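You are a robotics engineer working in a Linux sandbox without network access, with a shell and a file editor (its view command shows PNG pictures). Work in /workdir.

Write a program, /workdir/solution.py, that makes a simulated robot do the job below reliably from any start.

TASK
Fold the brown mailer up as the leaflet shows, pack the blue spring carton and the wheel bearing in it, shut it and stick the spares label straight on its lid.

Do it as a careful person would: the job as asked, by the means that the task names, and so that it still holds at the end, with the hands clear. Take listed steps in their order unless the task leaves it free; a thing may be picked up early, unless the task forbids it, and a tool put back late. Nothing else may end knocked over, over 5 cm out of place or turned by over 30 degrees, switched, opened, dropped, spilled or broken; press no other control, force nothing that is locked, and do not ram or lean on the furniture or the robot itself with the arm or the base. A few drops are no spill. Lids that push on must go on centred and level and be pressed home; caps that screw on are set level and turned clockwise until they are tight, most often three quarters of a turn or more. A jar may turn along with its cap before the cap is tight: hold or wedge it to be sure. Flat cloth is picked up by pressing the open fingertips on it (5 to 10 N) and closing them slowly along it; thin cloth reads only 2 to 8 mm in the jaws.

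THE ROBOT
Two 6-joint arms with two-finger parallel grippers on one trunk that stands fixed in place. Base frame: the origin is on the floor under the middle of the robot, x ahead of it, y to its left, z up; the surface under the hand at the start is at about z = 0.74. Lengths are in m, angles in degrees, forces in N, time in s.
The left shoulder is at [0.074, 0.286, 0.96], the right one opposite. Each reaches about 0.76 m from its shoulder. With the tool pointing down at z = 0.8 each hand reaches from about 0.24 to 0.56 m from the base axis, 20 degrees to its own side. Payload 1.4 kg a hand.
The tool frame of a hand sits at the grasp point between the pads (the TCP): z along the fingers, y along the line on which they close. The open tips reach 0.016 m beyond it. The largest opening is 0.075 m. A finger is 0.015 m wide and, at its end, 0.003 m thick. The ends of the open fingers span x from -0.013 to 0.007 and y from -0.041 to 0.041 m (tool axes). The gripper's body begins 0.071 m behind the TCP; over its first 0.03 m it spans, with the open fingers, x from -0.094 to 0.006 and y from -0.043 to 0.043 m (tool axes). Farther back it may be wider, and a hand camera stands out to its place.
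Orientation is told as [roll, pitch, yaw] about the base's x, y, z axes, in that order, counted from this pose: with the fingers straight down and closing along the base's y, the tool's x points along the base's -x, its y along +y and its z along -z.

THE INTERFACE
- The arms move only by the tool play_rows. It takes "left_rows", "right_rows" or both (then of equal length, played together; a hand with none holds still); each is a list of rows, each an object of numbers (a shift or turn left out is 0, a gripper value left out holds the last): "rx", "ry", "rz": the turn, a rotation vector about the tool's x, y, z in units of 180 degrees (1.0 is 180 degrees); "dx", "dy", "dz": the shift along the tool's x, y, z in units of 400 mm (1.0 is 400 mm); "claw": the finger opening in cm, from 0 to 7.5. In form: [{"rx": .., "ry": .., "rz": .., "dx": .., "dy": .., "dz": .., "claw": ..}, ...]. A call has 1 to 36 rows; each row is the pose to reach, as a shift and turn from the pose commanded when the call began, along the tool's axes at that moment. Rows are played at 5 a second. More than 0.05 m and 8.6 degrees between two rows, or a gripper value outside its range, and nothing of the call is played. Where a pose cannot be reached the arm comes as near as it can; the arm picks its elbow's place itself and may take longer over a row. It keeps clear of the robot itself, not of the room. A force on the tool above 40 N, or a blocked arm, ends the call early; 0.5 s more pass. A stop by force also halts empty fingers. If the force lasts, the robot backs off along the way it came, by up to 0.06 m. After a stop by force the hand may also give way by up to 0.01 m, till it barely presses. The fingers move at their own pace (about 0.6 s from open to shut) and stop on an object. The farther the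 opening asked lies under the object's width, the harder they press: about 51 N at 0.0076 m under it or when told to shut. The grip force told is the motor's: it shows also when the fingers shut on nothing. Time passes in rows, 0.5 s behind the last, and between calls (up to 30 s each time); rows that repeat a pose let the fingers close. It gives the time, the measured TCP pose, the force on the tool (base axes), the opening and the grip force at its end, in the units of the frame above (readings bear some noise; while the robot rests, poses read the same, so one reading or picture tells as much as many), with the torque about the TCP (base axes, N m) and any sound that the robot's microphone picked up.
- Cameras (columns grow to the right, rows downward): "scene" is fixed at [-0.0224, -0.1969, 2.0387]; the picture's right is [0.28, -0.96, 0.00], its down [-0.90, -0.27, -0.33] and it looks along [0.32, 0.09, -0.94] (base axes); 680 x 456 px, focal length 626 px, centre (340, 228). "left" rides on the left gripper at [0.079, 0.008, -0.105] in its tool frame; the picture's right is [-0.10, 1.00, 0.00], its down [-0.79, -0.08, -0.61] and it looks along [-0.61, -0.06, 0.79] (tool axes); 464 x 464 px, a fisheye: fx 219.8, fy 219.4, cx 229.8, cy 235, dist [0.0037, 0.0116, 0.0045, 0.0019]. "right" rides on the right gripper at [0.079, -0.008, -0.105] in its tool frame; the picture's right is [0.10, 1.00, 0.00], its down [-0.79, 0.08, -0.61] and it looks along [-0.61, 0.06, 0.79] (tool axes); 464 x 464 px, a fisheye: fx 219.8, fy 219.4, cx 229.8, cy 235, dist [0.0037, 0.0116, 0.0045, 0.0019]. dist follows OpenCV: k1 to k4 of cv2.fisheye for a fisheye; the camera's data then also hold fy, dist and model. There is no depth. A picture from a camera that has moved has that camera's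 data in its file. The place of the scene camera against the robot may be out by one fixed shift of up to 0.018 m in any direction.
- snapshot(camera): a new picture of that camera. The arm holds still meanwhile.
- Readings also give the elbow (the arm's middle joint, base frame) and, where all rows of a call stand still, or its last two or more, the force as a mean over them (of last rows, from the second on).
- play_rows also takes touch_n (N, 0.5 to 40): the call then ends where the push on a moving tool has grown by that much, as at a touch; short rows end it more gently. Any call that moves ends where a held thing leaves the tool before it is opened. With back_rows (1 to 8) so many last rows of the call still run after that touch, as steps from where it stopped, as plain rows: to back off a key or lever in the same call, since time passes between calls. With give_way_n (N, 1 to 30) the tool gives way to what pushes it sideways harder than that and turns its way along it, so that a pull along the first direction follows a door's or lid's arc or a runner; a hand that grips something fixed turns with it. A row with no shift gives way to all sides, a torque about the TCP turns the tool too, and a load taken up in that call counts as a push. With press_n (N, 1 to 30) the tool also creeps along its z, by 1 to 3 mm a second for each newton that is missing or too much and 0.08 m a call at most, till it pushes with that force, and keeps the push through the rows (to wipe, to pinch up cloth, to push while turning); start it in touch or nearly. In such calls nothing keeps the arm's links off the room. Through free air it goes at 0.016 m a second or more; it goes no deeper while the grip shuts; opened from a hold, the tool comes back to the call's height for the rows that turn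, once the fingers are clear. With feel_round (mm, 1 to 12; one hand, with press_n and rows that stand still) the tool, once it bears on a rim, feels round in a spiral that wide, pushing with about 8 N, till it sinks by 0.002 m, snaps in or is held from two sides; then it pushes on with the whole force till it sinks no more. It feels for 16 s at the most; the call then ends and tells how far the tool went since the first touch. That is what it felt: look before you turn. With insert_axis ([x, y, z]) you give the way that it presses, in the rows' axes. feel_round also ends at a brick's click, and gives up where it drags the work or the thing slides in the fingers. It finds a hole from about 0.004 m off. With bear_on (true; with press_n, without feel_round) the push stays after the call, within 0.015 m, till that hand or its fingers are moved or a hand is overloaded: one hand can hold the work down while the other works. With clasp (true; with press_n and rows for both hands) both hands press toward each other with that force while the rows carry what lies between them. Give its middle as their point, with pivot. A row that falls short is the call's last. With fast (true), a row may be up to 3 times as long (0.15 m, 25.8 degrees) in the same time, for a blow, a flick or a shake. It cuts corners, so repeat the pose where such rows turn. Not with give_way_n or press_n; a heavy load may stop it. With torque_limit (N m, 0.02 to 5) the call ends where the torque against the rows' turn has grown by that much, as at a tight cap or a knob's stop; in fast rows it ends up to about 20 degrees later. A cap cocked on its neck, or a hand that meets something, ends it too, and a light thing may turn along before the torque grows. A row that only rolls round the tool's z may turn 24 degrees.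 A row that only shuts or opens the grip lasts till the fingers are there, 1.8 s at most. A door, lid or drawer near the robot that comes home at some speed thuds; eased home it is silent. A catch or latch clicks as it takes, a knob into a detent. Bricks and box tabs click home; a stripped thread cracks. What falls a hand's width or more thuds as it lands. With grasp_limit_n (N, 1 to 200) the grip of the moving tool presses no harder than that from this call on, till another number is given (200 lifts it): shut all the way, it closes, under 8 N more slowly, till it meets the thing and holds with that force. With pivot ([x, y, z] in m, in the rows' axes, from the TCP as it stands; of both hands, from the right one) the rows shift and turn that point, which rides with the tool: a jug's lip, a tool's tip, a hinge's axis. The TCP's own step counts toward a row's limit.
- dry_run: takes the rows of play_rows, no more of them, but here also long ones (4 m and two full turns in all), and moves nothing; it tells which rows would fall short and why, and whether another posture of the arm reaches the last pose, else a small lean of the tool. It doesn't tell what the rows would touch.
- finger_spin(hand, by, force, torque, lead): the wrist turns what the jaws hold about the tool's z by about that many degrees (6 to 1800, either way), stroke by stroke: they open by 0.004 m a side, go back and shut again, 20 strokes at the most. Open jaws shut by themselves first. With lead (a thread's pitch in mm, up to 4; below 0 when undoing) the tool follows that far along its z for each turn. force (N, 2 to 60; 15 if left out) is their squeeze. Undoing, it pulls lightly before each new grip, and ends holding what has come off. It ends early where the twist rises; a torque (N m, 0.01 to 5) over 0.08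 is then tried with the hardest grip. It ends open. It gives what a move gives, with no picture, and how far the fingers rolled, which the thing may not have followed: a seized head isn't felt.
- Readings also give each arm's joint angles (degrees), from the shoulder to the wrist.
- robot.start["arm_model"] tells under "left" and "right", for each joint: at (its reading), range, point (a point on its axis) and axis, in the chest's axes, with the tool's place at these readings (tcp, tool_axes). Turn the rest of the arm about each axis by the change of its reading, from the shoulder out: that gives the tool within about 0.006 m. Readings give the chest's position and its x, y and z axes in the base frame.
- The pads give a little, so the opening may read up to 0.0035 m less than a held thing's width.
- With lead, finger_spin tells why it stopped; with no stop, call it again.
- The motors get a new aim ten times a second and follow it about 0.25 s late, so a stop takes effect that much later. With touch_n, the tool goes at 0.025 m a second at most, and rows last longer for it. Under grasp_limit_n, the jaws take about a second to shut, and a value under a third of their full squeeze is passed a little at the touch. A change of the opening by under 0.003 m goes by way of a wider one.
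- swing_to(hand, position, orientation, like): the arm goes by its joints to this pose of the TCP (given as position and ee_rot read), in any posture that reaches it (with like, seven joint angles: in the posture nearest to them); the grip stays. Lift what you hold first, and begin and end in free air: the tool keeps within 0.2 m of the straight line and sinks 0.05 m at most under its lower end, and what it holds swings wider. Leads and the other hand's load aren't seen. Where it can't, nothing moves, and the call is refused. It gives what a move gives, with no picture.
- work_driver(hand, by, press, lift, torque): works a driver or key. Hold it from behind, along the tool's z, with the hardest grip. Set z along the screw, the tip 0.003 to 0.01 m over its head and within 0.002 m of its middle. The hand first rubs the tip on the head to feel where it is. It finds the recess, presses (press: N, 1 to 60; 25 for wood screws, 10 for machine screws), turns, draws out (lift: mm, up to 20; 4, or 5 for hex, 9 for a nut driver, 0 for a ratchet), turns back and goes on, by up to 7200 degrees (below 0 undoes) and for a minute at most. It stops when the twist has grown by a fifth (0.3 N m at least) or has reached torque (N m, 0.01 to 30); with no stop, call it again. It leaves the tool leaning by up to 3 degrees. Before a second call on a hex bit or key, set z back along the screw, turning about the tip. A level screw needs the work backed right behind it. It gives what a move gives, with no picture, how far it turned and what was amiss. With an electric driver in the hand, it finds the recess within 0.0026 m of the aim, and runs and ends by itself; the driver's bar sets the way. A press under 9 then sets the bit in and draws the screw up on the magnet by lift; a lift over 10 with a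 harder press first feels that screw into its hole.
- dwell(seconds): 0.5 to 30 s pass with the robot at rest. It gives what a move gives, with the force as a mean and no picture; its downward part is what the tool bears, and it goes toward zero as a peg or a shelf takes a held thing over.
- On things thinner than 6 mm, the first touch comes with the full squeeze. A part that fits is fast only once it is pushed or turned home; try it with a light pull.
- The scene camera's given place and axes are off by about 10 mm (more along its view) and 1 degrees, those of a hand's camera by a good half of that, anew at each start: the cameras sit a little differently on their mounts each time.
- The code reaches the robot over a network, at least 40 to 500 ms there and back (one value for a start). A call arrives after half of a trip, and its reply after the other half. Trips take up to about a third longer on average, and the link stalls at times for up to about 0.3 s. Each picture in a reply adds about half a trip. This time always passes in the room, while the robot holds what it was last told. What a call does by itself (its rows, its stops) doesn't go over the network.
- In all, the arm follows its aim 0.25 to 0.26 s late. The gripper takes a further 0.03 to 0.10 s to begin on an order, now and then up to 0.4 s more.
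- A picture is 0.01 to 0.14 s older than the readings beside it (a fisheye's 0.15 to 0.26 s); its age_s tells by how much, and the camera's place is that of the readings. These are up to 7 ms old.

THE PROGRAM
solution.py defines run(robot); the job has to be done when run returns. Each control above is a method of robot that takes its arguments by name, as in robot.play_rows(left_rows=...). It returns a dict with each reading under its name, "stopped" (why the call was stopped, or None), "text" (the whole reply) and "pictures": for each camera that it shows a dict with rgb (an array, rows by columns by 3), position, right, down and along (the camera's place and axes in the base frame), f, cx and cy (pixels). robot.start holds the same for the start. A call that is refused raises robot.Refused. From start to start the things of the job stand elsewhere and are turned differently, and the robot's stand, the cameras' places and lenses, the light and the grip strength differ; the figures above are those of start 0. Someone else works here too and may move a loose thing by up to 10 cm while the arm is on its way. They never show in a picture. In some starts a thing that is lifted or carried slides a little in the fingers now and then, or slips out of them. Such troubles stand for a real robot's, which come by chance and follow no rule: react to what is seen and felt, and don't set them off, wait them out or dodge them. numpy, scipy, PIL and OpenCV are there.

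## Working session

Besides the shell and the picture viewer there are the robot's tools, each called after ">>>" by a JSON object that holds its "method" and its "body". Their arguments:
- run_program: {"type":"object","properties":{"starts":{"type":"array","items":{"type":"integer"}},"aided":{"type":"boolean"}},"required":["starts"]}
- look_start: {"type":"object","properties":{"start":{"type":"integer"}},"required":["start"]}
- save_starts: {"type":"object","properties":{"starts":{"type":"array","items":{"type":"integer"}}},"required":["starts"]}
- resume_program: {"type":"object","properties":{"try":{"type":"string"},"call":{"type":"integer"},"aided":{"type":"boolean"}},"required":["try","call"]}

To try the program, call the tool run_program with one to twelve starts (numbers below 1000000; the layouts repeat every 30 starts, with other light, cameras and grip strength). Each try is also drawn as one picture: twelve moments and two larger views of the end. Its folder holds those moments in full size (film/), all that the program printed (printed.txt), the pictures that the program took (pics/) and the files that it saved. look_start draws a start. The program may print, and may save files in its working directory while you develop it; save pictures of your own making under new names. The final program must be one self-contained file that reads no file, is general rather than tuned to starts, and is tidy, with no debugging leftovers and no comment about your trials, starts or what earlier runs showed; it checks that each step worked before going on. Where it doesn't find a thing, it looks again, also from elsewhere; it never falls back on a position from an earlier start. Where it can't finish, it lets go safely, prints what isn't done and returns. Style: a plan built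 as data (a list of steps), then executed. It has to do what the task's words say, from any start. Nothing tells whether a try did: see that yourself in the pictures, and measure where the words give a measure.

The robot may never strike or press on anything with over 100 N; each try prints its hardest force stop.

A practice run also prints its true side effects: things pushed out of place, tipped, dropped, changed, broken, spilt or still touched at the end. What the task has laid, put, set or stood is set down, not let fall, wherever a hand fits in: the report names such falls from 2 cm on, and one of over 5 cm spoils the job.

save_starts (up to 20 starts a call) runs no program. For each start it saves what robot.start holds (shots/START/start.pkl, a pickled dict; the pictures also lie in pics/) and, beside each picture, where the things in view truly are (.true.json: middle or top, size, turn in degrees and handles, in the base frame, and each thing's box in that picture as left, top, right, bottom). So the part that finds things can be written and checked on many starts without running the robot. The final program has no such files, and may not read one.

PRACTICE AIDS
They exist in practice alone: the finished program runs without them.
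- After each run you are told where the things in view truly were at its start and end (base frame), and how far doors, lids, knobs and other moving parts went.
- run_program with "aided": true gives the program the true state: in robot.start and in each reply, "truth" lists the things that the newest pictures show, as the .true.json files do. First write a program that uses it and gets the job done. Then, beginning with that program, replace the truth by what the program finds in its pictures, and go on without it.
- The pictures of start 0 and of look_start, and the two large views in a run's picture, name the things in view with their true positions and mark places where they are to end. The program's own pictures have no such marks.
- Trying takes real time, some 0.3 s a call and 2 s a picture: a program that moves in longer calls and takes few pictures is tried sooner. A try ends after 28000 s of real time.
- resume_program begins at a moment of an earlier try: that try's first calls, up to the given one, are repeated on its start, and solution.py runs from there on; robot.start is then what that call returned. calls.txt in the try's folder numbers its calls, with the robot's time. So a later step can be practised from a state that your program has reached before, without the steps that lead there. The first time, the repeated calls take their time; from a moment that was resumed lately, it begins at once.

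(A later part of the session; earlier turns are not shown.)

View /workdir/runs/019_start5/film.png

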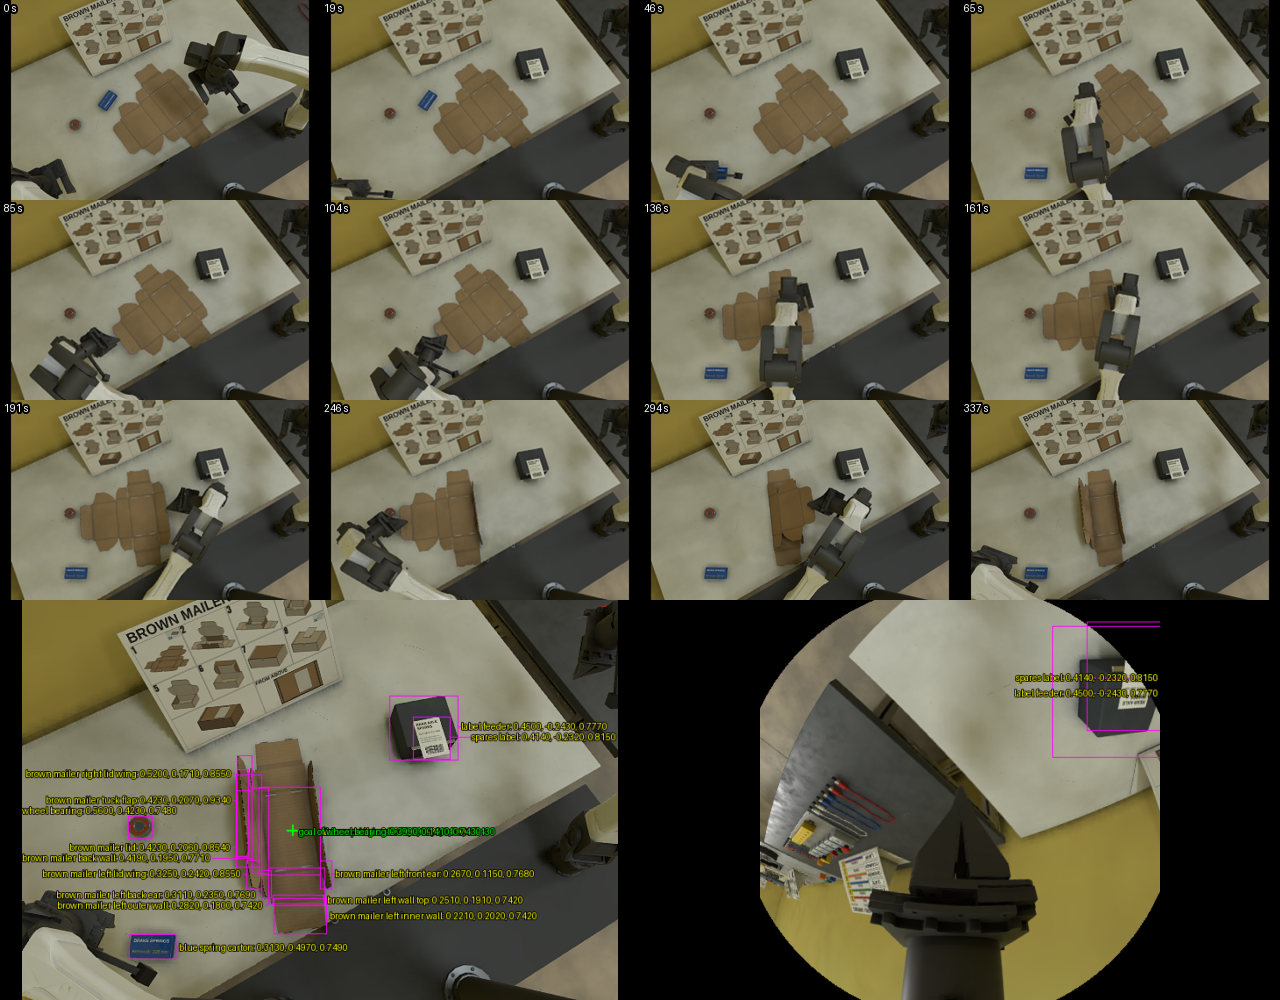

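```bash
cd /workdir && wc -l src/*.py && cat src/core.py src/tips.py src/mailer.py
```

```text
   60 src/clear.py
  222 src/core.py
   64 src/exp.py
   54 src/flat0.py
  120 src/lab.py
  100 src/mailer.py
  203 src/moves.py
  182 src/rig.py
   50 src/rig0.py
   94 src/sight.py
   46 src/tips.py
  139 src/world.py
   51 src/x0.py
   28 src/x1.py
   15 src/x10.py
   40 src/x11.py
   28 src/x2.py
   54 src/x3.py
   74 src/x4.py
   41 src/x5.py
   63 src/x6.py
   23 src/x7.py
   24 src/x8.py
   30 src/x9.py
 1805 total
from collections import namedtuple
from itertools import product

import cv2
import numpy as np
from scipy.spatial.distance import cdist
from scipy.spatial.transform import Rotation

SIDES = ("left", "right")
DOWN = np.diag([-1.0, 1.0, -1.0])
UP = np.array([0.0, 0.0, 1.0])
TABLE = 0.74
TIP = 0.016


# ---------------------------------------------------------------- geometry

def unit(v):
    v = np.asarray(v, float)
    return v / np.linalg.norm(v)


def turn(axis, degrees):
    """Rotation matrix about a unit axis."""
    x, y, z = axis
    k = np.array([[0, -z, y], [z, 0, -x], [-y, x, 0]])
    a = np.radians(degrees)
    return np.eye(3) + np.sin(a) * k + (1 - np.cos(a)) * k @ k


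def attitude(yaw=0.0, pitch=0.0, roll=0.0):
    """Tool axes for angles counted from the fingers-down pose."""
    return turn((0, 0, 1), yaw) @ turn((0, 1, 0), pitch) @ turn((1, 0, 0), roll) @ DOWN


def frame(rotation=None, position=(0, 0, 0)):
    t = np.eye(4)
    if rotation is not None:
        t[:3, :3] = rotation
    t[:3, 3] = position
    return t


def inverse(t):
    return frame(t[:3, :3].T, -t[:3, :3].T @ t[:3, 3])


def carry(t, points):
    return np.asarray(points, float) @ t[:3, :3].T + t[:3, 3]


def about(axis, point, degrees):
    r = turn(axis, degrees)
    return frame(r, np.asarray(point) - r @ point)


def placed(x, y, yaw):
    return frame(turn(UP, yaw), (x, y, TABLE))


def heading(t):
    return np.degrees(np.arctan2(t[1, 0], t[0, 0]))


def cos_sin(degrees):
    return np.cos(np.radians(degrees)), np.sin(np.radians(degrees))


def steps(first, last, most):
    return np.linspace(first, last, int(np.ceil(abs(last - first) / most)) + 1)


def rotvec(rotation):
    return Rotation.from_matrix(rotation).as_rotvec()


def nudge(v):
    """Frame of a shift v[:3] and a rotation vector v[3:]."""
    return frame(Rotation.from_rotvec(v[3:6]).as_matrix(), v[:3])


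def blend(a, b, share):
    w = rotvec(a[:3, :3].T @ b[:3, :3])
    return frame(a[:3, :3] @ Rotation.from_rotvec(w * share).as_matrix(),
                 a[:3, 3] + share * (b[:3, 3] - a[:3, 3]))


def apart(a, b):
    """Distance (m) and angle (degrees) between two frames."""
    return (np.linalg.norm(a[:3, 3] - b[:3, 3]),
            np.degrees(np.linalg.norm(rotvec(a[:3, :3].T @ b[:3, :3]))))


def wrap(degrees):
    return (degrees + 180.0) % 360.0 - 180.0


# -------------------------------------------------------------- kinematics

def tool_reading(reply, side):
    roll, pitch, yaw = reply[side + "_ee_rot"]
    return frame(attitude(yaw, pitch, roll), reply[side + "_position"])


class Chain:
    """One arm's six joints, from the model that the robot gives at the start."""

    def __init__(self, start, side):
        model = start["arm_model"][side]
        keep = [i for i, a in enumerate(model["axis"]) if np.linalg.norm(a) > 0.5]
        self.keep = keep
        self.at = np.array(model["at"])[keep]
        self.limits = np.array(model["range"])[keep]
        self.axes = [unit(model["axis"][i]) for i in keep]
        chest = np.array(start["chest position"])
        self.points = [np.array(model["point"][i]) + chest for i in keep]
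        u, _, v = np.linalg.svd(np.array(model["tool_axes"]).T)
        self.tool = frame(u @ v, np.array(model["tcp"]) + chest)
        wrist = self.points[5] + self.axes[5] * ((self.points[4] - self.points[5]) @ self.axes[5])
        self.wrist = carry(inverse(self.tool), wrist)
        out = unit((wrist - self.points[0]) * (1, 1, 0))
        plane = np.array([((p - self.points[0]) @ out, p[2]) for p in (*self.points[1:4], wrist)])
        self.shoulder, self.lengths = plane[0], np.linalg.norm(np.diff(plane, axis=0), axis=1)
        self.zero = self.angles(self.tool)
        self.senses = np.sign(wrap(self.angles(self.forward(self.at + 2.0)) - self.zero))

    def links(self, q):
        t, out = np.eye(4), []
        for axis, point, angle in zip(self.axes, self.points, q - self.at):
            t = t @ about(axis, point, angle)
            out.append(t)
        return out

    def forward(self, q):
        return self.links(q)[-1] @ self.tool

    def jacobian(self, q):
        links = self.links(q)
        tool = links[-1] @ self.tool
        axes = np.array([t[:3, :3] @ a for t, a in zip(links, self.axes)])
        points = np.array([carry(t, p) for t, p in zip(links, self.points)])
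        return tool, np.hstack([np.cross(axes, tool[:3, 3] - points), axes]).T

    def weight_torque(self, q):
        """The torque of the arm's own weight about each joint (N m)."""
        links = self.links(q)
        points = np.array([carry(t, p) for t, p in zip(links, self.points)])
        axes = np.array([t[:3, :3] @ a for t, a in zip(links, self.axes)])
        centres = np.array([points[0], *(points[1:4] + points[2:5]) / 2, points[5],
                            carry(links[-1] @ self.tool, (-0.04, 0, -0.085))])
        masses = np.array([0.0, 1.47, 0.98, 0.47, 0.4, 0.55])
        moments = np.cumsum((centres * masses[:, None])[::-1], 0)[::-1]
        levers = moments - points * np.cumsum(masses[::-1])[::-1, None]
        return -9.81 * (levers[:, 1] * axes[:, 0] - levers[:, 0] * axes[:, 1])

    def angles(self, tool):
        """The six angles that make up a posture, each from a zero of its own (degrees)."""
        wrist = carry(tool, self.wrist)
        bearing = np.arctan2(*(wrist - self.points[0])[1::-1])
        out = np.array([np.cos(bearing), np.sin(bearing), 0.0])
        across, fingers = np.cross(UP, out), tool[:3, 2]
        dip = np.arctan2(-fingers[2], fingers @ out)
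        upper, fore, last = self.lengths
        reach = (wrist - self.points[0]) @ out - self.shoulder[0] - last * np.cos(dip)
        rise = wrist[2] - self.shoulder[1] + last * np.sin(dip)
        bend = np.arccos(np.clip((reach ** 2 + rise ** 2 - upper ** 2 - fore ** 2) / (2 * upper * fore), -1, 1))
        lift = -np.arctan2(rise, reach) - np.arctan2(fore * np.sin(bend), upper + fore * np.cos(bend))
        swivel = np.sin(dip) * out + np.cos(dip) * UP
        roll = np.arctan2(swivel @ tool[:3, 1], -swivel @ tool[:3, 0])
        return np.degrees([bearing, lift, bend, dip - lift - bend, np.arcsin(fingers @ across), roll])

    def solve(self, goal):
        """Joint angles for a pose of the tool, whether or not the joints go that far."""
        return self.at + self.senses * wrap(self.angles(goal) - self.zero)

    def slack(self, q):
        """By how many degrees each joint keeps off its nearer end."""
        return np.minimum(q - self.limits[:, 0], self.limits[:, 1] - q)


# ----------------------------------------------------------------- cameras

class View:
    """A picture with its lens and its place."""

    def __init__(self, data):
        self.rgb = np.asarray(data["rgb"])
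        u, _, v = np.linalg.svd(np.array([data["right"], data["down"], data["along"]], float).T)
        self.pose = frame(u @ v, data["position"])
        self.f = np.array([data["f"], data.get("fy", data["f"])], float)
        self.centre = np.array([data["cx"], data["cy"]], float)
        self.dist = np.array(data["dist"], float) if "dist" in data else None

    def bend(self, angle):
        k, a = self.dist, angle * angle
        return angle * (1 + a * (k[0] + a * (k[1] + a * (k[2] + a * k[3]))))

    def pixels(self, local):
        """Pixels of points given in the camera's own frame."""
        if self.dist is None:
            return local[..., :2] / np.maximum(local[..., 2:], 1e-6) * self.f + self.centre
        r = np.linalg.norm(local[..., :2], axis=-1, keepdims=True) + 1e-12
        return local[..., :2] / r * self.bend(np.arctan2(r, local[..., 2:])) * self.f + self.centre

    def project(self, points):
        return self.pixels(carry(inverse(self.pose), points))

    def rays(self, pixels):
        """Unit rays, in the camera's own frame."""
        xy = (np.asarray(pixels, float) - self.centre) / self.f
        r = np.linalg.norm(xy, axis=-1, keepdims=True) + 1e-12
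        if self.dist is None:
            angle = np.arctan(r)
        else:
            angle = np.minimum(r, 1.6)
            for _ in range(8):
                angle -= 0.8 * (self.bend(angle) - np.minimum(r, 1.6))
        return np.concatenate([xy / r * np.sin(angle), np.cos(angle)], -1)

    def onto(self, pixels, height):
        rays = self.rays(pixels) @ self.pose[:3, :3].T
        return self.pose[:3, 3] + rays * ((height - self.pose[2, 3]) / rays[..., 2:])


# Outlines of the two open fingertips in the left hand's picture, in pixels from each tip's end.
TIP_OUTLINES = ([(5.0, 30.0), (4.8, 14.0), (1.8, 0.6), (-1.8, 0.0), (-18.8, 28.0)],
                [(19.5, 27.5), (1.8, 0.0), (-1.9, 0.7), (-2.3, 16.0), (-0.8, 30.0)])
TIP_CORNER = np.array([0.0059, 0.0392, 0.016])


def sample(image, pixels):
    return cv2.remap(image, pixels[..., 0].astype("f4"), pixels[..., 1].astype("f4"),
                     cv2.INTER_LINEAR, borderMode=cv2.BORDER_REPLICATE)


def find_tip(shade, outline, guess):
    """Pixel of a dark fingertip's end near the guess, and how well its outline stands out."""
    points, normals = [], []
    for a, b in zip(outline[:-1], outline[1:]):
        length = np.linalg.norm(b - a)
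        count = int(length) if length > 5 else 14
        points += [a + (b - a) * (k + 0.5) / count for k in range(count)]
        normals += [np.array([a[1] - b[1], b[0] - a[0]]) / length] * count
    points, normals = np.array(points), np.array(normals)
    normals *= np.sign(((points - [0, 20]) * normals).sum(1).mean())
    best = np.asarray(guess, float)
    for reach, step in ((26, 1.0), (1.5, 0.15)):
        ticks = np.arange(-reach, reach + step / 2, step)
        shifts = best + np.stack(np.meshgrid(ticks, ticks), -1).reshape(-1, 2)
        at = shifts[:, None] + points
        inner, outer = sample(shade, at - 0.8 * normals), sample(shade, at + 0.8 * normals)
        score = (np.clip(outer - inner, -0.2, None) / (outer + inner + 10)).mean(1) if step == 1 else (outer - inner).mean(1)
        if step == 1:
            quality = score.max()
        best = shifts[score.argmax()]
    return best, quality


def find_tips(view, mount, side):
    """Pixels of the two open fingertips; the first is the one on the tool's -y."""
    shade = cv2.GaussianBlur(view.rgb[..., :2].astype("f4").mean(-1), (0, 0), 0.6)
    outlines = [np.array(o) for o in TIP_OUTLINES]
    if side == "right":
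        outlines = [o * [-1, 1] for o in outlines[::-1]]
    corners = np.array([TIP_CORNER * [1, -1, 1], TIP_CORNER])
    guesses = view.pixels(carry(inverse(mount), corners))
    found = [find_tip(shade, o, g) for o, g in zip(outlines, guesses)]
    return np.array([f[0] for f in found]), min(f[1] for f in found), corners


# -------------------------------------------------------------- the mailer

CARD = 0.003


def both_halves(half):
    return half + [(-x, y) for x, y in half[::-1]]


def die_line():
    """Each panel of the blank: parent, a point on its crease, the way it runs, outline (mm).

    The mailer's own frame: x to its right, y toward its lid, z up from under its floor.
    """
    panels = {
        "floor": (None, (0, 0), (0, 1), both_halves([(93.3, -56.5), (93.3, 56.5)])),
        "front wall": ("floor", (0, -56.5), (0, -1), both_halves(
            [(3, -106.5), (8, -110.5), (10, -115.5), (90, -115.5), (90, -56.5)])),
        "back wall": ("floor", (0, 56.5), (0, 1), both_halves([(90, 56.5), (90, 115.7)])),
        "lid": ("back wall", (0, 115.7), (0, 1), both_halves([(82, 115.7), (82, 225)])),
        "tuck flap": ("lid", (0, 225), (0, 1), both_halves([(77, 225), (77, 260), (72, 273), (60, 279)])),
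    }
    ear = [(90, 60), (139, 61), (142, 64), (142, 99), (118, 111.5), (90, 113)]
    inner = [(159.2, 53.4), (217, 52), (217, 41), (221.5, 40), (221.5, 20), (217, 19)]
    sides = {
        "front ear": ("front wall", (90, -85), [(x, -y) for x, y in ear]),
        "back ear": ("back wall", (90, 85), ear),
        "outer wall": ("floor", (93.3, 0), [(93.3, -58), (152.4, -58), (152.4, 58), (93.3, 58)]),
        "wall top": ("outer wall", (152.4, 0), [(152.4, -53.5), (159.2, -53.4), (159.2, 53.4), (152.4, 53.5)]),
        "inner wall": ("wall top", (159.2, 0), inner + [(x, -y) for x, y in inner[::-1]]),
        "lid wing": ("lid", (82, 170), [(82, 118), (100, 126), (118, 143), (132, 168), (132, 203), (82, 219)]),
    }
    for side, sign in (("left", -1), ("right", 1)):
        for name, (parent, (x, y), outline) in sides.items():
            parent = f"{side} {parent}" if parent in sides else parent
            panels[f"{side} {name}"] = (parent, (sign * x, y), (sign, 0), [(sign * a, b) for a, b in outline])
    return panels


class Blank:
    """The mailer as panels on creases, with points along the panels' edges."""

    def __init__(self):
        panels = die_line()
        self.names = list(panels)
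        self.index = {name: k for k, name in enumerate(self.names)}
        self.parents = [self.index.get(p[0]) for p in panels.values()]
        self.pivots = np.array([(*p[1], 1.5) for p in panels.values()]) / 1000
        self.runs = np.array([(*p[2], 0.0) for p in panels.values()])
        self.axes = np.cross(self.runs, UP)
        self.outlines = [np.array(p[3], float) / 1000 for p in panels.values()]
        self.moved_by = np.eye(len(panels), dtype=bool)
        for k, parent in enumerate(self.parents):
            if parent is not None:
                self.moved_by[k] |= self.moved_by[parent]
        self.chart = np.full((1201, 1201), -1, np.int32)
        for k, outline in enumerate(self.outlines):
            cv2.fillPoly(self.chart, [np.round(outline * 2000 + 600).astype(np.int32)], k)
        edges = [(k, *e) for k, outline in enumerate(self.outlines) for e in self.along(outline)]
        self.owner = np.array([e[0] for e in edges])
        self.points = np.array([e[1] for e in edges])
        self.normals = np.array([e[2] for e in edges])
        self.neighbour = self.panel_at(self.points + 0.0008 * self.normals)

    @staticmethod
    def along(outline, step=0.005):
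        after = np.roll(outline, -1, 0)
        sense = np.sign((outline[:, 0] * after[:, 1] - outline[:, 1] * after[:, 0]).sum())
        for a, b in zip(outline, after):
            count = int(np.linalg.norm(b - a) / step)
            way = unit(b - a)
            for k in range(count if count > 1 else 0):
                yield (*(a + (b - a) * (k + 0.5) / count), 0.0), (sense * way[1], -sense * way[0], 0.0)

    def panel_at(self, flat):
        cell = np.clip(np.round(flat[..., :2] * 2000 + 600), 0, 1200).astype(int)
        return self.chart[cell[..., 1], cell[..., 0]]

    def frames(self, pose, folds):
        """For each panel, the frame that takes its place in the flat blank to where it is."""
        out = [pose]
        for k in range(1, len(self.names)):
            out.append(out[self.parents[k]] @ about(self.axes[k], self.pivots[k], folds[k]))
        return np.array(out)

    def hits(self, frames, eye, rays):
        """The first panel that each ray meets (-1 for none), and how far off."""
        first, depth = np.full(len(rays), -1), np.full(len(rays), np.inf)
        for k, panel in enumerate(frames):
            origin, ways = carry(inverse(panel), eye), rays @ panel[:3, :3]
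            for level in (0.0, CARD / 2, CARD):
                t = (level - origin[2]) / (ways[:, 2] + 1e-12)
                met = (t > 0) & (t < depth) & (self.panel_at(origin + ways * t[:, None]) == k)
                first[met], depth[met] = k, t[met]
        return first, depth


BLANK = Blank()
```

```bash
cd /workdir && cat src/world.py src/sight.py src/clear.py
```

```text
# --------------------------------------------------- what is known, and how well

STIFFNESS = np.array([80.0, 80.0, 80.0, 10.0, 10.0, 10.0])
OFFSET, SAG, BASE, MOUNT, DRIFT = slice(0, 6), slice(6, 12), slice(12, 18), slice(18, 24), slice(24, 30)
ARM_SPREAD = np.r_[[2.0] * 6, 0.01, 0.05, 0.1, 0.3, 0.4, 0.01, [0.002] * 3, [0.004] * 3,
                   [0.004] * 3, [0.008] * 3, [0.0008] * 3, [0.004] * 3]
ARM_SAG = np.array([0.0, 0.0, 0.0, 0.4, 0.0, 0.0])
PART = {"left": np.arange(0, 30), "right": np.arange(30, 60), "scene": np.arange(60, 66),
        "box": np.arange(66, 72), "folds": np.arange(72, 72 + len(BLANK.names))}


def twist(before, after):
    """The small motion from one frame to another, as shift and turn about the origin."""
    spin = after[:3, :3] @ before[:3, :3].T - np.eye(3)
    w = np.array([spin[2, 1] - spin[1, 2], spin[0, 2] - spin[2, 0], spin[1, 0] - spin[0, 1]]) / 2
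    return np.r_[after[:3, 3] - before[:3, 3] - np.cross(w, before[:3, 3]), w]


class World:
    """One Kalman filter over the arms' errors, the cameras' places and the mailer's shape."""

    def __init__(self, start):
        self.chains = {s: Chain(start, s) for s in SIDES}
        self.mounts = {s: inverse(tool_reading(start, s)) @ View(start["pictures"][s]).pose for s in SIDES}
        self.last_seen = {s: self.chains[s].at.copy() for s in SIDES}
        spread = np.r_[ARM_SPREAD, ARM_SPREAD, [0.012] * 3, [0.02] * 3, [1e-4] * 6, [0.1] * len(BLANK.names)]
        self.x = np.zeros(len(spread))
        self.cov = np.diag(spread ** 2)
        for side in SIDES:
            self.x[PART[side][SAG]] = ARM_SAG

    def box(self, x=None):
        v = (self.x if x is None else x)[PART["box"]]
        return frame(turn(UP, v[5]) @ turn((0, 1, 0), v[4]) @ turn((1, 0, 0), v[3]), v[:3] + TABLE * UP)

    def panels(self, x=None):
        return BLANK.frames(self.box(x), (self.x if x is None else x)[PART["folds"]])

    def supposing(self, box, folds):
        angles = [folds.get(name, angle) for name, angle in zip(BLANK.names, self.x[PART["folds"]])]
        return BLANK.frames(self.box() if box is None else box, angles)

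    def fold(self, name):
        return self.x[PART["folds"][BLANK.index[name]]]

    def forget(self, entries, values, spreads):
        self.x[entries] = values
        self.cov[entries, :] = self.cov[:, entries] = 0.0
        self.cov[entries, entries] = np.square(spreads)

    def put_box(self, x, y, yaw, shift=0.005, spin=2.0):
        self.forget(PART["box"], (x, y, 0, 0, 0, yaw), (shift, shift, 0.0007, 0.3, 0.3, spin))

    def put_fold(self, name, angle, spread):
        self.forget(PART["folds"][[BLANK.index[name]]], angle, spread)

    def joint_error(self, side, q, v):
        return v[OFFSET] + v[SAG] * self.chains[side].weight_torque(q)

    def nearness(self, side, q):
        return 0.9 * np.exp(-np.square(q - self.last_seen[side]).sum() / (2 * 25.0 ** 2))

    def true_tool(self, side, q, x=None, fresh=False):
        """Where the tool truly is at these joint readings."""
        v = (self.x if x is None else x)[PART[side]]
        drift = v[DRIFT] * (1.0 if fresh else self.nearness(side, q))
        return nudge(v[BASE]) @ self.chains[side].forward(q + self.joint_error(side, q, v)) @ nudge(drift)

    def readings_for(self, side, goal):
        """Joint readings at which the tool truly is at the goal."""
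        chain, v = self.chains[side], self.x[PART[side]]
        goal = inverse(nudge(v[BASE])) @ goal
        q = chain.solve(goal) - v[OFFSET]
        exact = chain.solve(goal @ inverse(nudge(v[DRIFT] * self.nearness(side, q))))
        return exact - self.joint_error(side, exact - self.joint_error(side, q, v), v)

    def mount(self, side, x):
        v = x[PART[side]][MOUNT]
        return frame(None, v[:3]) @ self.mounts[side] @ nudge(np.r_[0, 0, 0, v[3:]])

    def camera(self, shot, x=None):
        x = self.x if x is None else x
        if shot.camera == "scene":
            return shot.given @ nudge(x[PART["scene"]])
        return self.true_tool(shot.camera, shot.joints, x, True) @ self.mount(shot.camera, x)

    def arrive(self, shot):
        """Let the part of an arm's error that belongs to one posture fade with the way since."""
        if shot.camera in SIDES:
            keep, entries = self.nearness(shot.camera, shot.joints), PART[shot.camera][DRIFT]
            self.x[entries] *= keep
            self.cov[entries, :] *= keep
            self.cov[:, entries] *= keep
            self.cov[entries, entries] += (1 - keep ** 2) * ARM_SPREAD[DRIFT] ** 2
            self.last_seen[shot.camera] = shot.joints

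    def twists(self, shot, x):
        """For each panel, how it moves against the camera with each entry of the state."""
        out = np.zeros((len(BLANK.names), 6, len(x)))
        camera, box, panels = self.camera(shot, x), self.box(x), self.panels(x)
        for k in np.r_[PART[shot.camera], PART["box"]]:
            y = x.copy()
            y[k] += 1e-5
            moved = twist(box, self.box(y)) if k in PART["box"] else -twist(camera, self.camera(shot, y))
            out[:, :, k] = moved / 1e-5
        for k in range(1, len(panels)):
            axis = panels[k][:3, :3] @ BLANK.axes[k] * np.radians(1)
            out[BLANK.moved_by[:, k], :, PART["folds"][k]] = np.r_[
                np.cross(carry(panels[k], BLANK.pivots[k]), axis), axis]
        return out

    def posterior(self, jac, weights):
        return np.linalg.solve(np.eye(len(self.x)) + self.cov @ (jac.T * weights) @ jac, self.cov)

    def absorb(self, x, cov):
        self.x, self.cov = x, (cov + cov.T) / 2

    def see_fingertips(self, shot):
        """Fix a hand camera's place on its mount from the open fingertips in its picture."""
        side = shot.camera
        found, quality, corners = find_tips(shot, self.mount(side, self.x), side)
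        if quality < 0.1:
            return False

        def expected(x):
            return shot.pixels(carry(inverse(self.mount(side, x)), corners)).ravel()

        x = self.x.copy()
        for _ in range(3):
            jac = np.zeros((4, len(x)))
            for k in PART[side][MOUNT]:
                jac[:, k] = (expected(x + 1e-5 * np.eye(len(x))[k]) - expected(x)) / 1e-5
            weights = np.full(4, 0.3 ** -2)
            cov = self.posterior(jac, weights)
            x = self.x + cov @ (jac.T * weights) @ (found.ravel() - expected(x) + jac @ (x - self.x))
        self.absorb(x, cov)
        return True


# ------------------------------------------------- following the mailer's edges

class Shot(View):
    """A picture, with what the edge search needs of it."""

    def __init__(self, data, camera, world):
        super().__init__(data)
        self.camera, self.given = camera, self.pose
        if camera in SIDES:
            self.joints = world.chains[camera].solve(self.given @ inverse(world.mounts[camera]))
        smooth = cv2.GaussianBlur(self.rgb.astype("f4"), (0, 0), 0.7)
        self.light, self.blue = smooth.mean(-1), smooth[..., 2].copy()
        self.warmth = np.log((smooth[..., 0] + 6) / (smooth[..., 2] + 6))

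    def inside(self, pixels, margin=6):
        height, width = self.light.shape
        ok = (pixels > margin).all(-1) & (pixels < np.array([width, height]) - margin).all(-1)
        return ok & (np.linalg.norm(pixels - self.centre, axis=-1) < 228 if self.dist is not None else True)


class Edges:
    """The edges of the mailer that a picture should show, for one guess of the state."""

    def __init__(self, world, shot, x):
        panels, camera = world.panels(x), world.camera(shot, x)
        eye, owners = camera[:3, 3], panels[BLANK.owner]
        axes = owners[:, :3, :3]
        local_eye = np.einsum("nji,nj->ni", axes, eye - owners[:, :3, 3])
        cut_seen = ((local_eye - BLANK.points) * BLANK.normals).sum(1) > 0
        level = np.where((local_eye[:, 2] > CARD / 2) != cut_seen, CARD, 0.0)
        points = np.einsum("nij,nj->ni", axes, BLANK.points + level[:, None] * UP) + owners[:, :3, 3]
        ways = np.einsum("nij,nj->ni", axes, np.cross(UP, BLANK.normals))
        into = np.einsum("nij,nj->ni", axes, -0.002 * BLANK.normals + (CARD / 2 - level[:, None]) * UP)
        to_camera = inverse(camera)
        pixels = shot.pixels(carry(to_camera, points))
        slopes = np.stack([(shot.pixels(carry(to_camera, points + 1e-5 * e)) - pixels) / 1e-5 for e in np.eye(3)], -1)
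        along = np.einsum("nij,nj->ni", slopes, ways)
        across = np.c_[along[:, 1], -along[:, 0]] / (np.linalg.norm(along, axis=1, keepdims=True) + 1e-9)
        across *= -np.sign((across * np.einsum("nij,nj->ni", slopes, into)).sum(1))[:, None]

        def behind(offset):
            return BLANK.hits(panels, eye, shot.rays(pixels + offset * across) @ camera[:3, :3].T)

        distance = np.linalg.norm(points - eye, axis=1)
        (own, own_depth), (near, near_depth), (far, _) = behind(-1.2), behind(1.5), behind(5.0)
        keep = shot.inside(pixels) & (carry(to_camera, points)[:, 2] > 0) & (np.linalg.norm(along, axis=1) > 120)
        keep &= (own == BLANK.owner) & (near != BLANK.owner) & (near_depth > distance - 0.002)
        keep &= (near < 0) & (far < 0)
        self.index, self.owner = np.flatnonzero(keep), BLANK.owner[keep]
        self.pixels, self.across, self.open = pixels[keep], across[keep], near[keep] < 0
        pull = np.einsum("ni,nij->nj", across, slopes)[keep]
        self.wrench = np.c_[pull, np.cross(points[keep], pull)]

    def jacobian(self, twists):
        return np.einsum("ni,nij->nj", self.wrench, twists[self.owner])

    def search(self, shot, reach):
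        """How far across each edge the picture has it (pixels), and whether it was found."""
        ticks = np.arange(-np.ceil(reach.max()) - 3, np.ceil(reach.max()) + 3.01, 0.5)
        at = self.pixels[:, None] + self.across[:, None] * ticks[:, None]
        blue, warmth, light = sample(shot.blue, at), sample(shot.warmth, at), sample(shot.light, at)
        step = blue[:, 8:-4] - blue[:, 4:-8]
        ticks = ticks[6:-6]
        score = step * (warmth[:, :-12] - warmth[:, 12:] > 0.15) * (light[:, 12:] > light[:, :-12])
        score *= (light[:, :-12] > 0.2 * light[:, 12:]) * (np.abs(ticks) <= reach[:, None])
        best = np.clip((score * np.exp(-0.5 * (ticks / reach[:, None]) ** 2)).argmax(1), 1, len(ticks) - 2)
        rows = np.arange(len(best))
        before, peak, after = (step[rows, best + k] for k in (-1, 0, 1))
        found = (score[rows, best] > 10) & (peak >= np.maximum(before, after) - 1)
        return ticks[best] + 0.5 * np.clip(0.5 * (before - after) / (before - 2 * peak + after - 1e-6), -1, 1), found


def follow_edges(world, shot, x=None):
    """Fit the state to a picture; gives the state, its covariance, the edges and which of them fit."""
    x = world.x.copy() if x is None else x.copy()
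    twists, limit = world.twists(shot, x), 30.0
    for _ in range(7):
        edges = Edges(world, shot, x)
        if len(edges.owner) < 8:
            return world.x, world.cov, edges, np.zeros(len(edges.owner), bool)
        jac = edges.jacobian(twists)
        doubt = np.sqrt(np.maximum(np.einsum("ni,ni->n", jac @ world.cov, jac), 0))
        reach = np.clip(2.5 * doubt + 2, 2.5, limit)
        offsets, found = edges.search(shot, reach)
        target, change = offsets + jac @ (x - world.x), x - world.x
        for scale in (1.0, 0.5, 0.25, 0.15, 0.15):
            weights = found / (1 + ((target - jac @ change) / np.maximum(0.7, scale * reach)) ** 2) / 1.5 ** 2
            cov = world.posterior(jac, weights)
            change = cov @ (jac.T * weights) @ target
        x, limit = world.x + change, max(3.0, min(limit, reach.max()) * 0.6)
    edges.miss = target - jac @ change
    return x, cov, edges, found & (np.abs(edges.miss) < 1.2)


# ------------------------------------------------------------ room for the arms

def hand_balls():
    """Balls that fill a shut hand (x, y, z, radius), and the finger that each rides on (or 0)."""
    balls = []
    for finger in (-1, 1):
        for z in (14, 6, -4, -16, -30, -44, -57):
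            radius = 1.5 + 0.125 * (16 - z)
            for x in np.linspace(6 - radius, radius - 2 - 0.77 * (16 - z), 2 if z > -10 else 3):
                balls.append((x, finger * radius, z, radius, finger))
        balls.append((-84, finger * 10, -64, 10, finger))
    balls += [(x, y, -80, 12, 0) for x in (-82, -56, -31, -6) for y in (-45, -15, 15, 45)]
    balls += [(-44, 0, -115, 31, 0), (-44, 0, -142, 31, 0), (-44, 0, -168, 38, 0)]
    balls += [(15, 0, -130, 8, 0), (40, 0, -123, 8, 0), (62, 0, -117, 8, 0), (86, 0, -112, 22, 0)]
    balls = np.array(balls, float)
    return balls[:, :3] / 1000, balls[:, 3] / 1000, balls[:, 4]


HAND_CENTRES, HAND_RADII, HAND_FINGER = hand_balls()
ARM_RADII = np.array([0.036, 0.036, 0.042, 0.036, 0.036, 0.042, 0.048, 0.055])


def arm_balls(chain, q, tool, gap):
    """Centres and radii of the balls that fill a hand and its forearm."""
    links = chain.links(q)
    elbow, knuckle = carry(links[2], chain.points[2]), carry(links[3], chain.points[3])
    wrist = carry(tool, chain.wrist)
    outward = np.cross(links[3][:3, :3] @ chain.axes[3] * chain.senses[3], wrist - knuckle) / chain.lengths[2]
    arm = [wrist - 0.05 * outward, (wrist + knuckle) / 2 - 0.04 * outward, *np.linspace(knuckle, elbow, 6)]
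    hand = carry(tool, HAND_CENTRES + np.outer(HAND_FINGER, (0, gap / 2, 0)))
    return np.vstack([hand, arm]), np.r_[HAND_RADII, ARM_RADII]


class Block:
    """A box-shaped thing in the room."""

    def __init__(self, name, pose, size):
        self.name, self.pose, self.size = name, pose, np.asarray(size, float)

    def distance(self, points):
        out = np.abs((points - self.pose[:3, 3]) @ self.pose[:3, :3]) - self.size / 2
        return np.linalg.norm(np.maximum(out, 0), axis=-1) + np.minimum(out.max(-1), 0)


def panel_blocks(frames):
    blocks = []
    for name, outline, panel in zip(BLANK.names, BLANK.outlines, frames):
        low, high = outline.min(0), outline.max(0)
        blocks.append(Block(name, panel @ frame(None, (*(low + high) / 2, CARD / 2)), (*high - low, CARD)))
    return blocks


def trunk_distance(points):
    return np.minimum(BEAM.distance(points), points[:, 0] - 0.09)


BEAM = Block("beam", frame(None, (0.0, 0.0, 0.565)), (0.316, 1.6, 0.6))
TOP = Block("table", frame(None, (0.6, 0.0, TABLE - 0.05)), (2.0, 3.0, 0.1))
```

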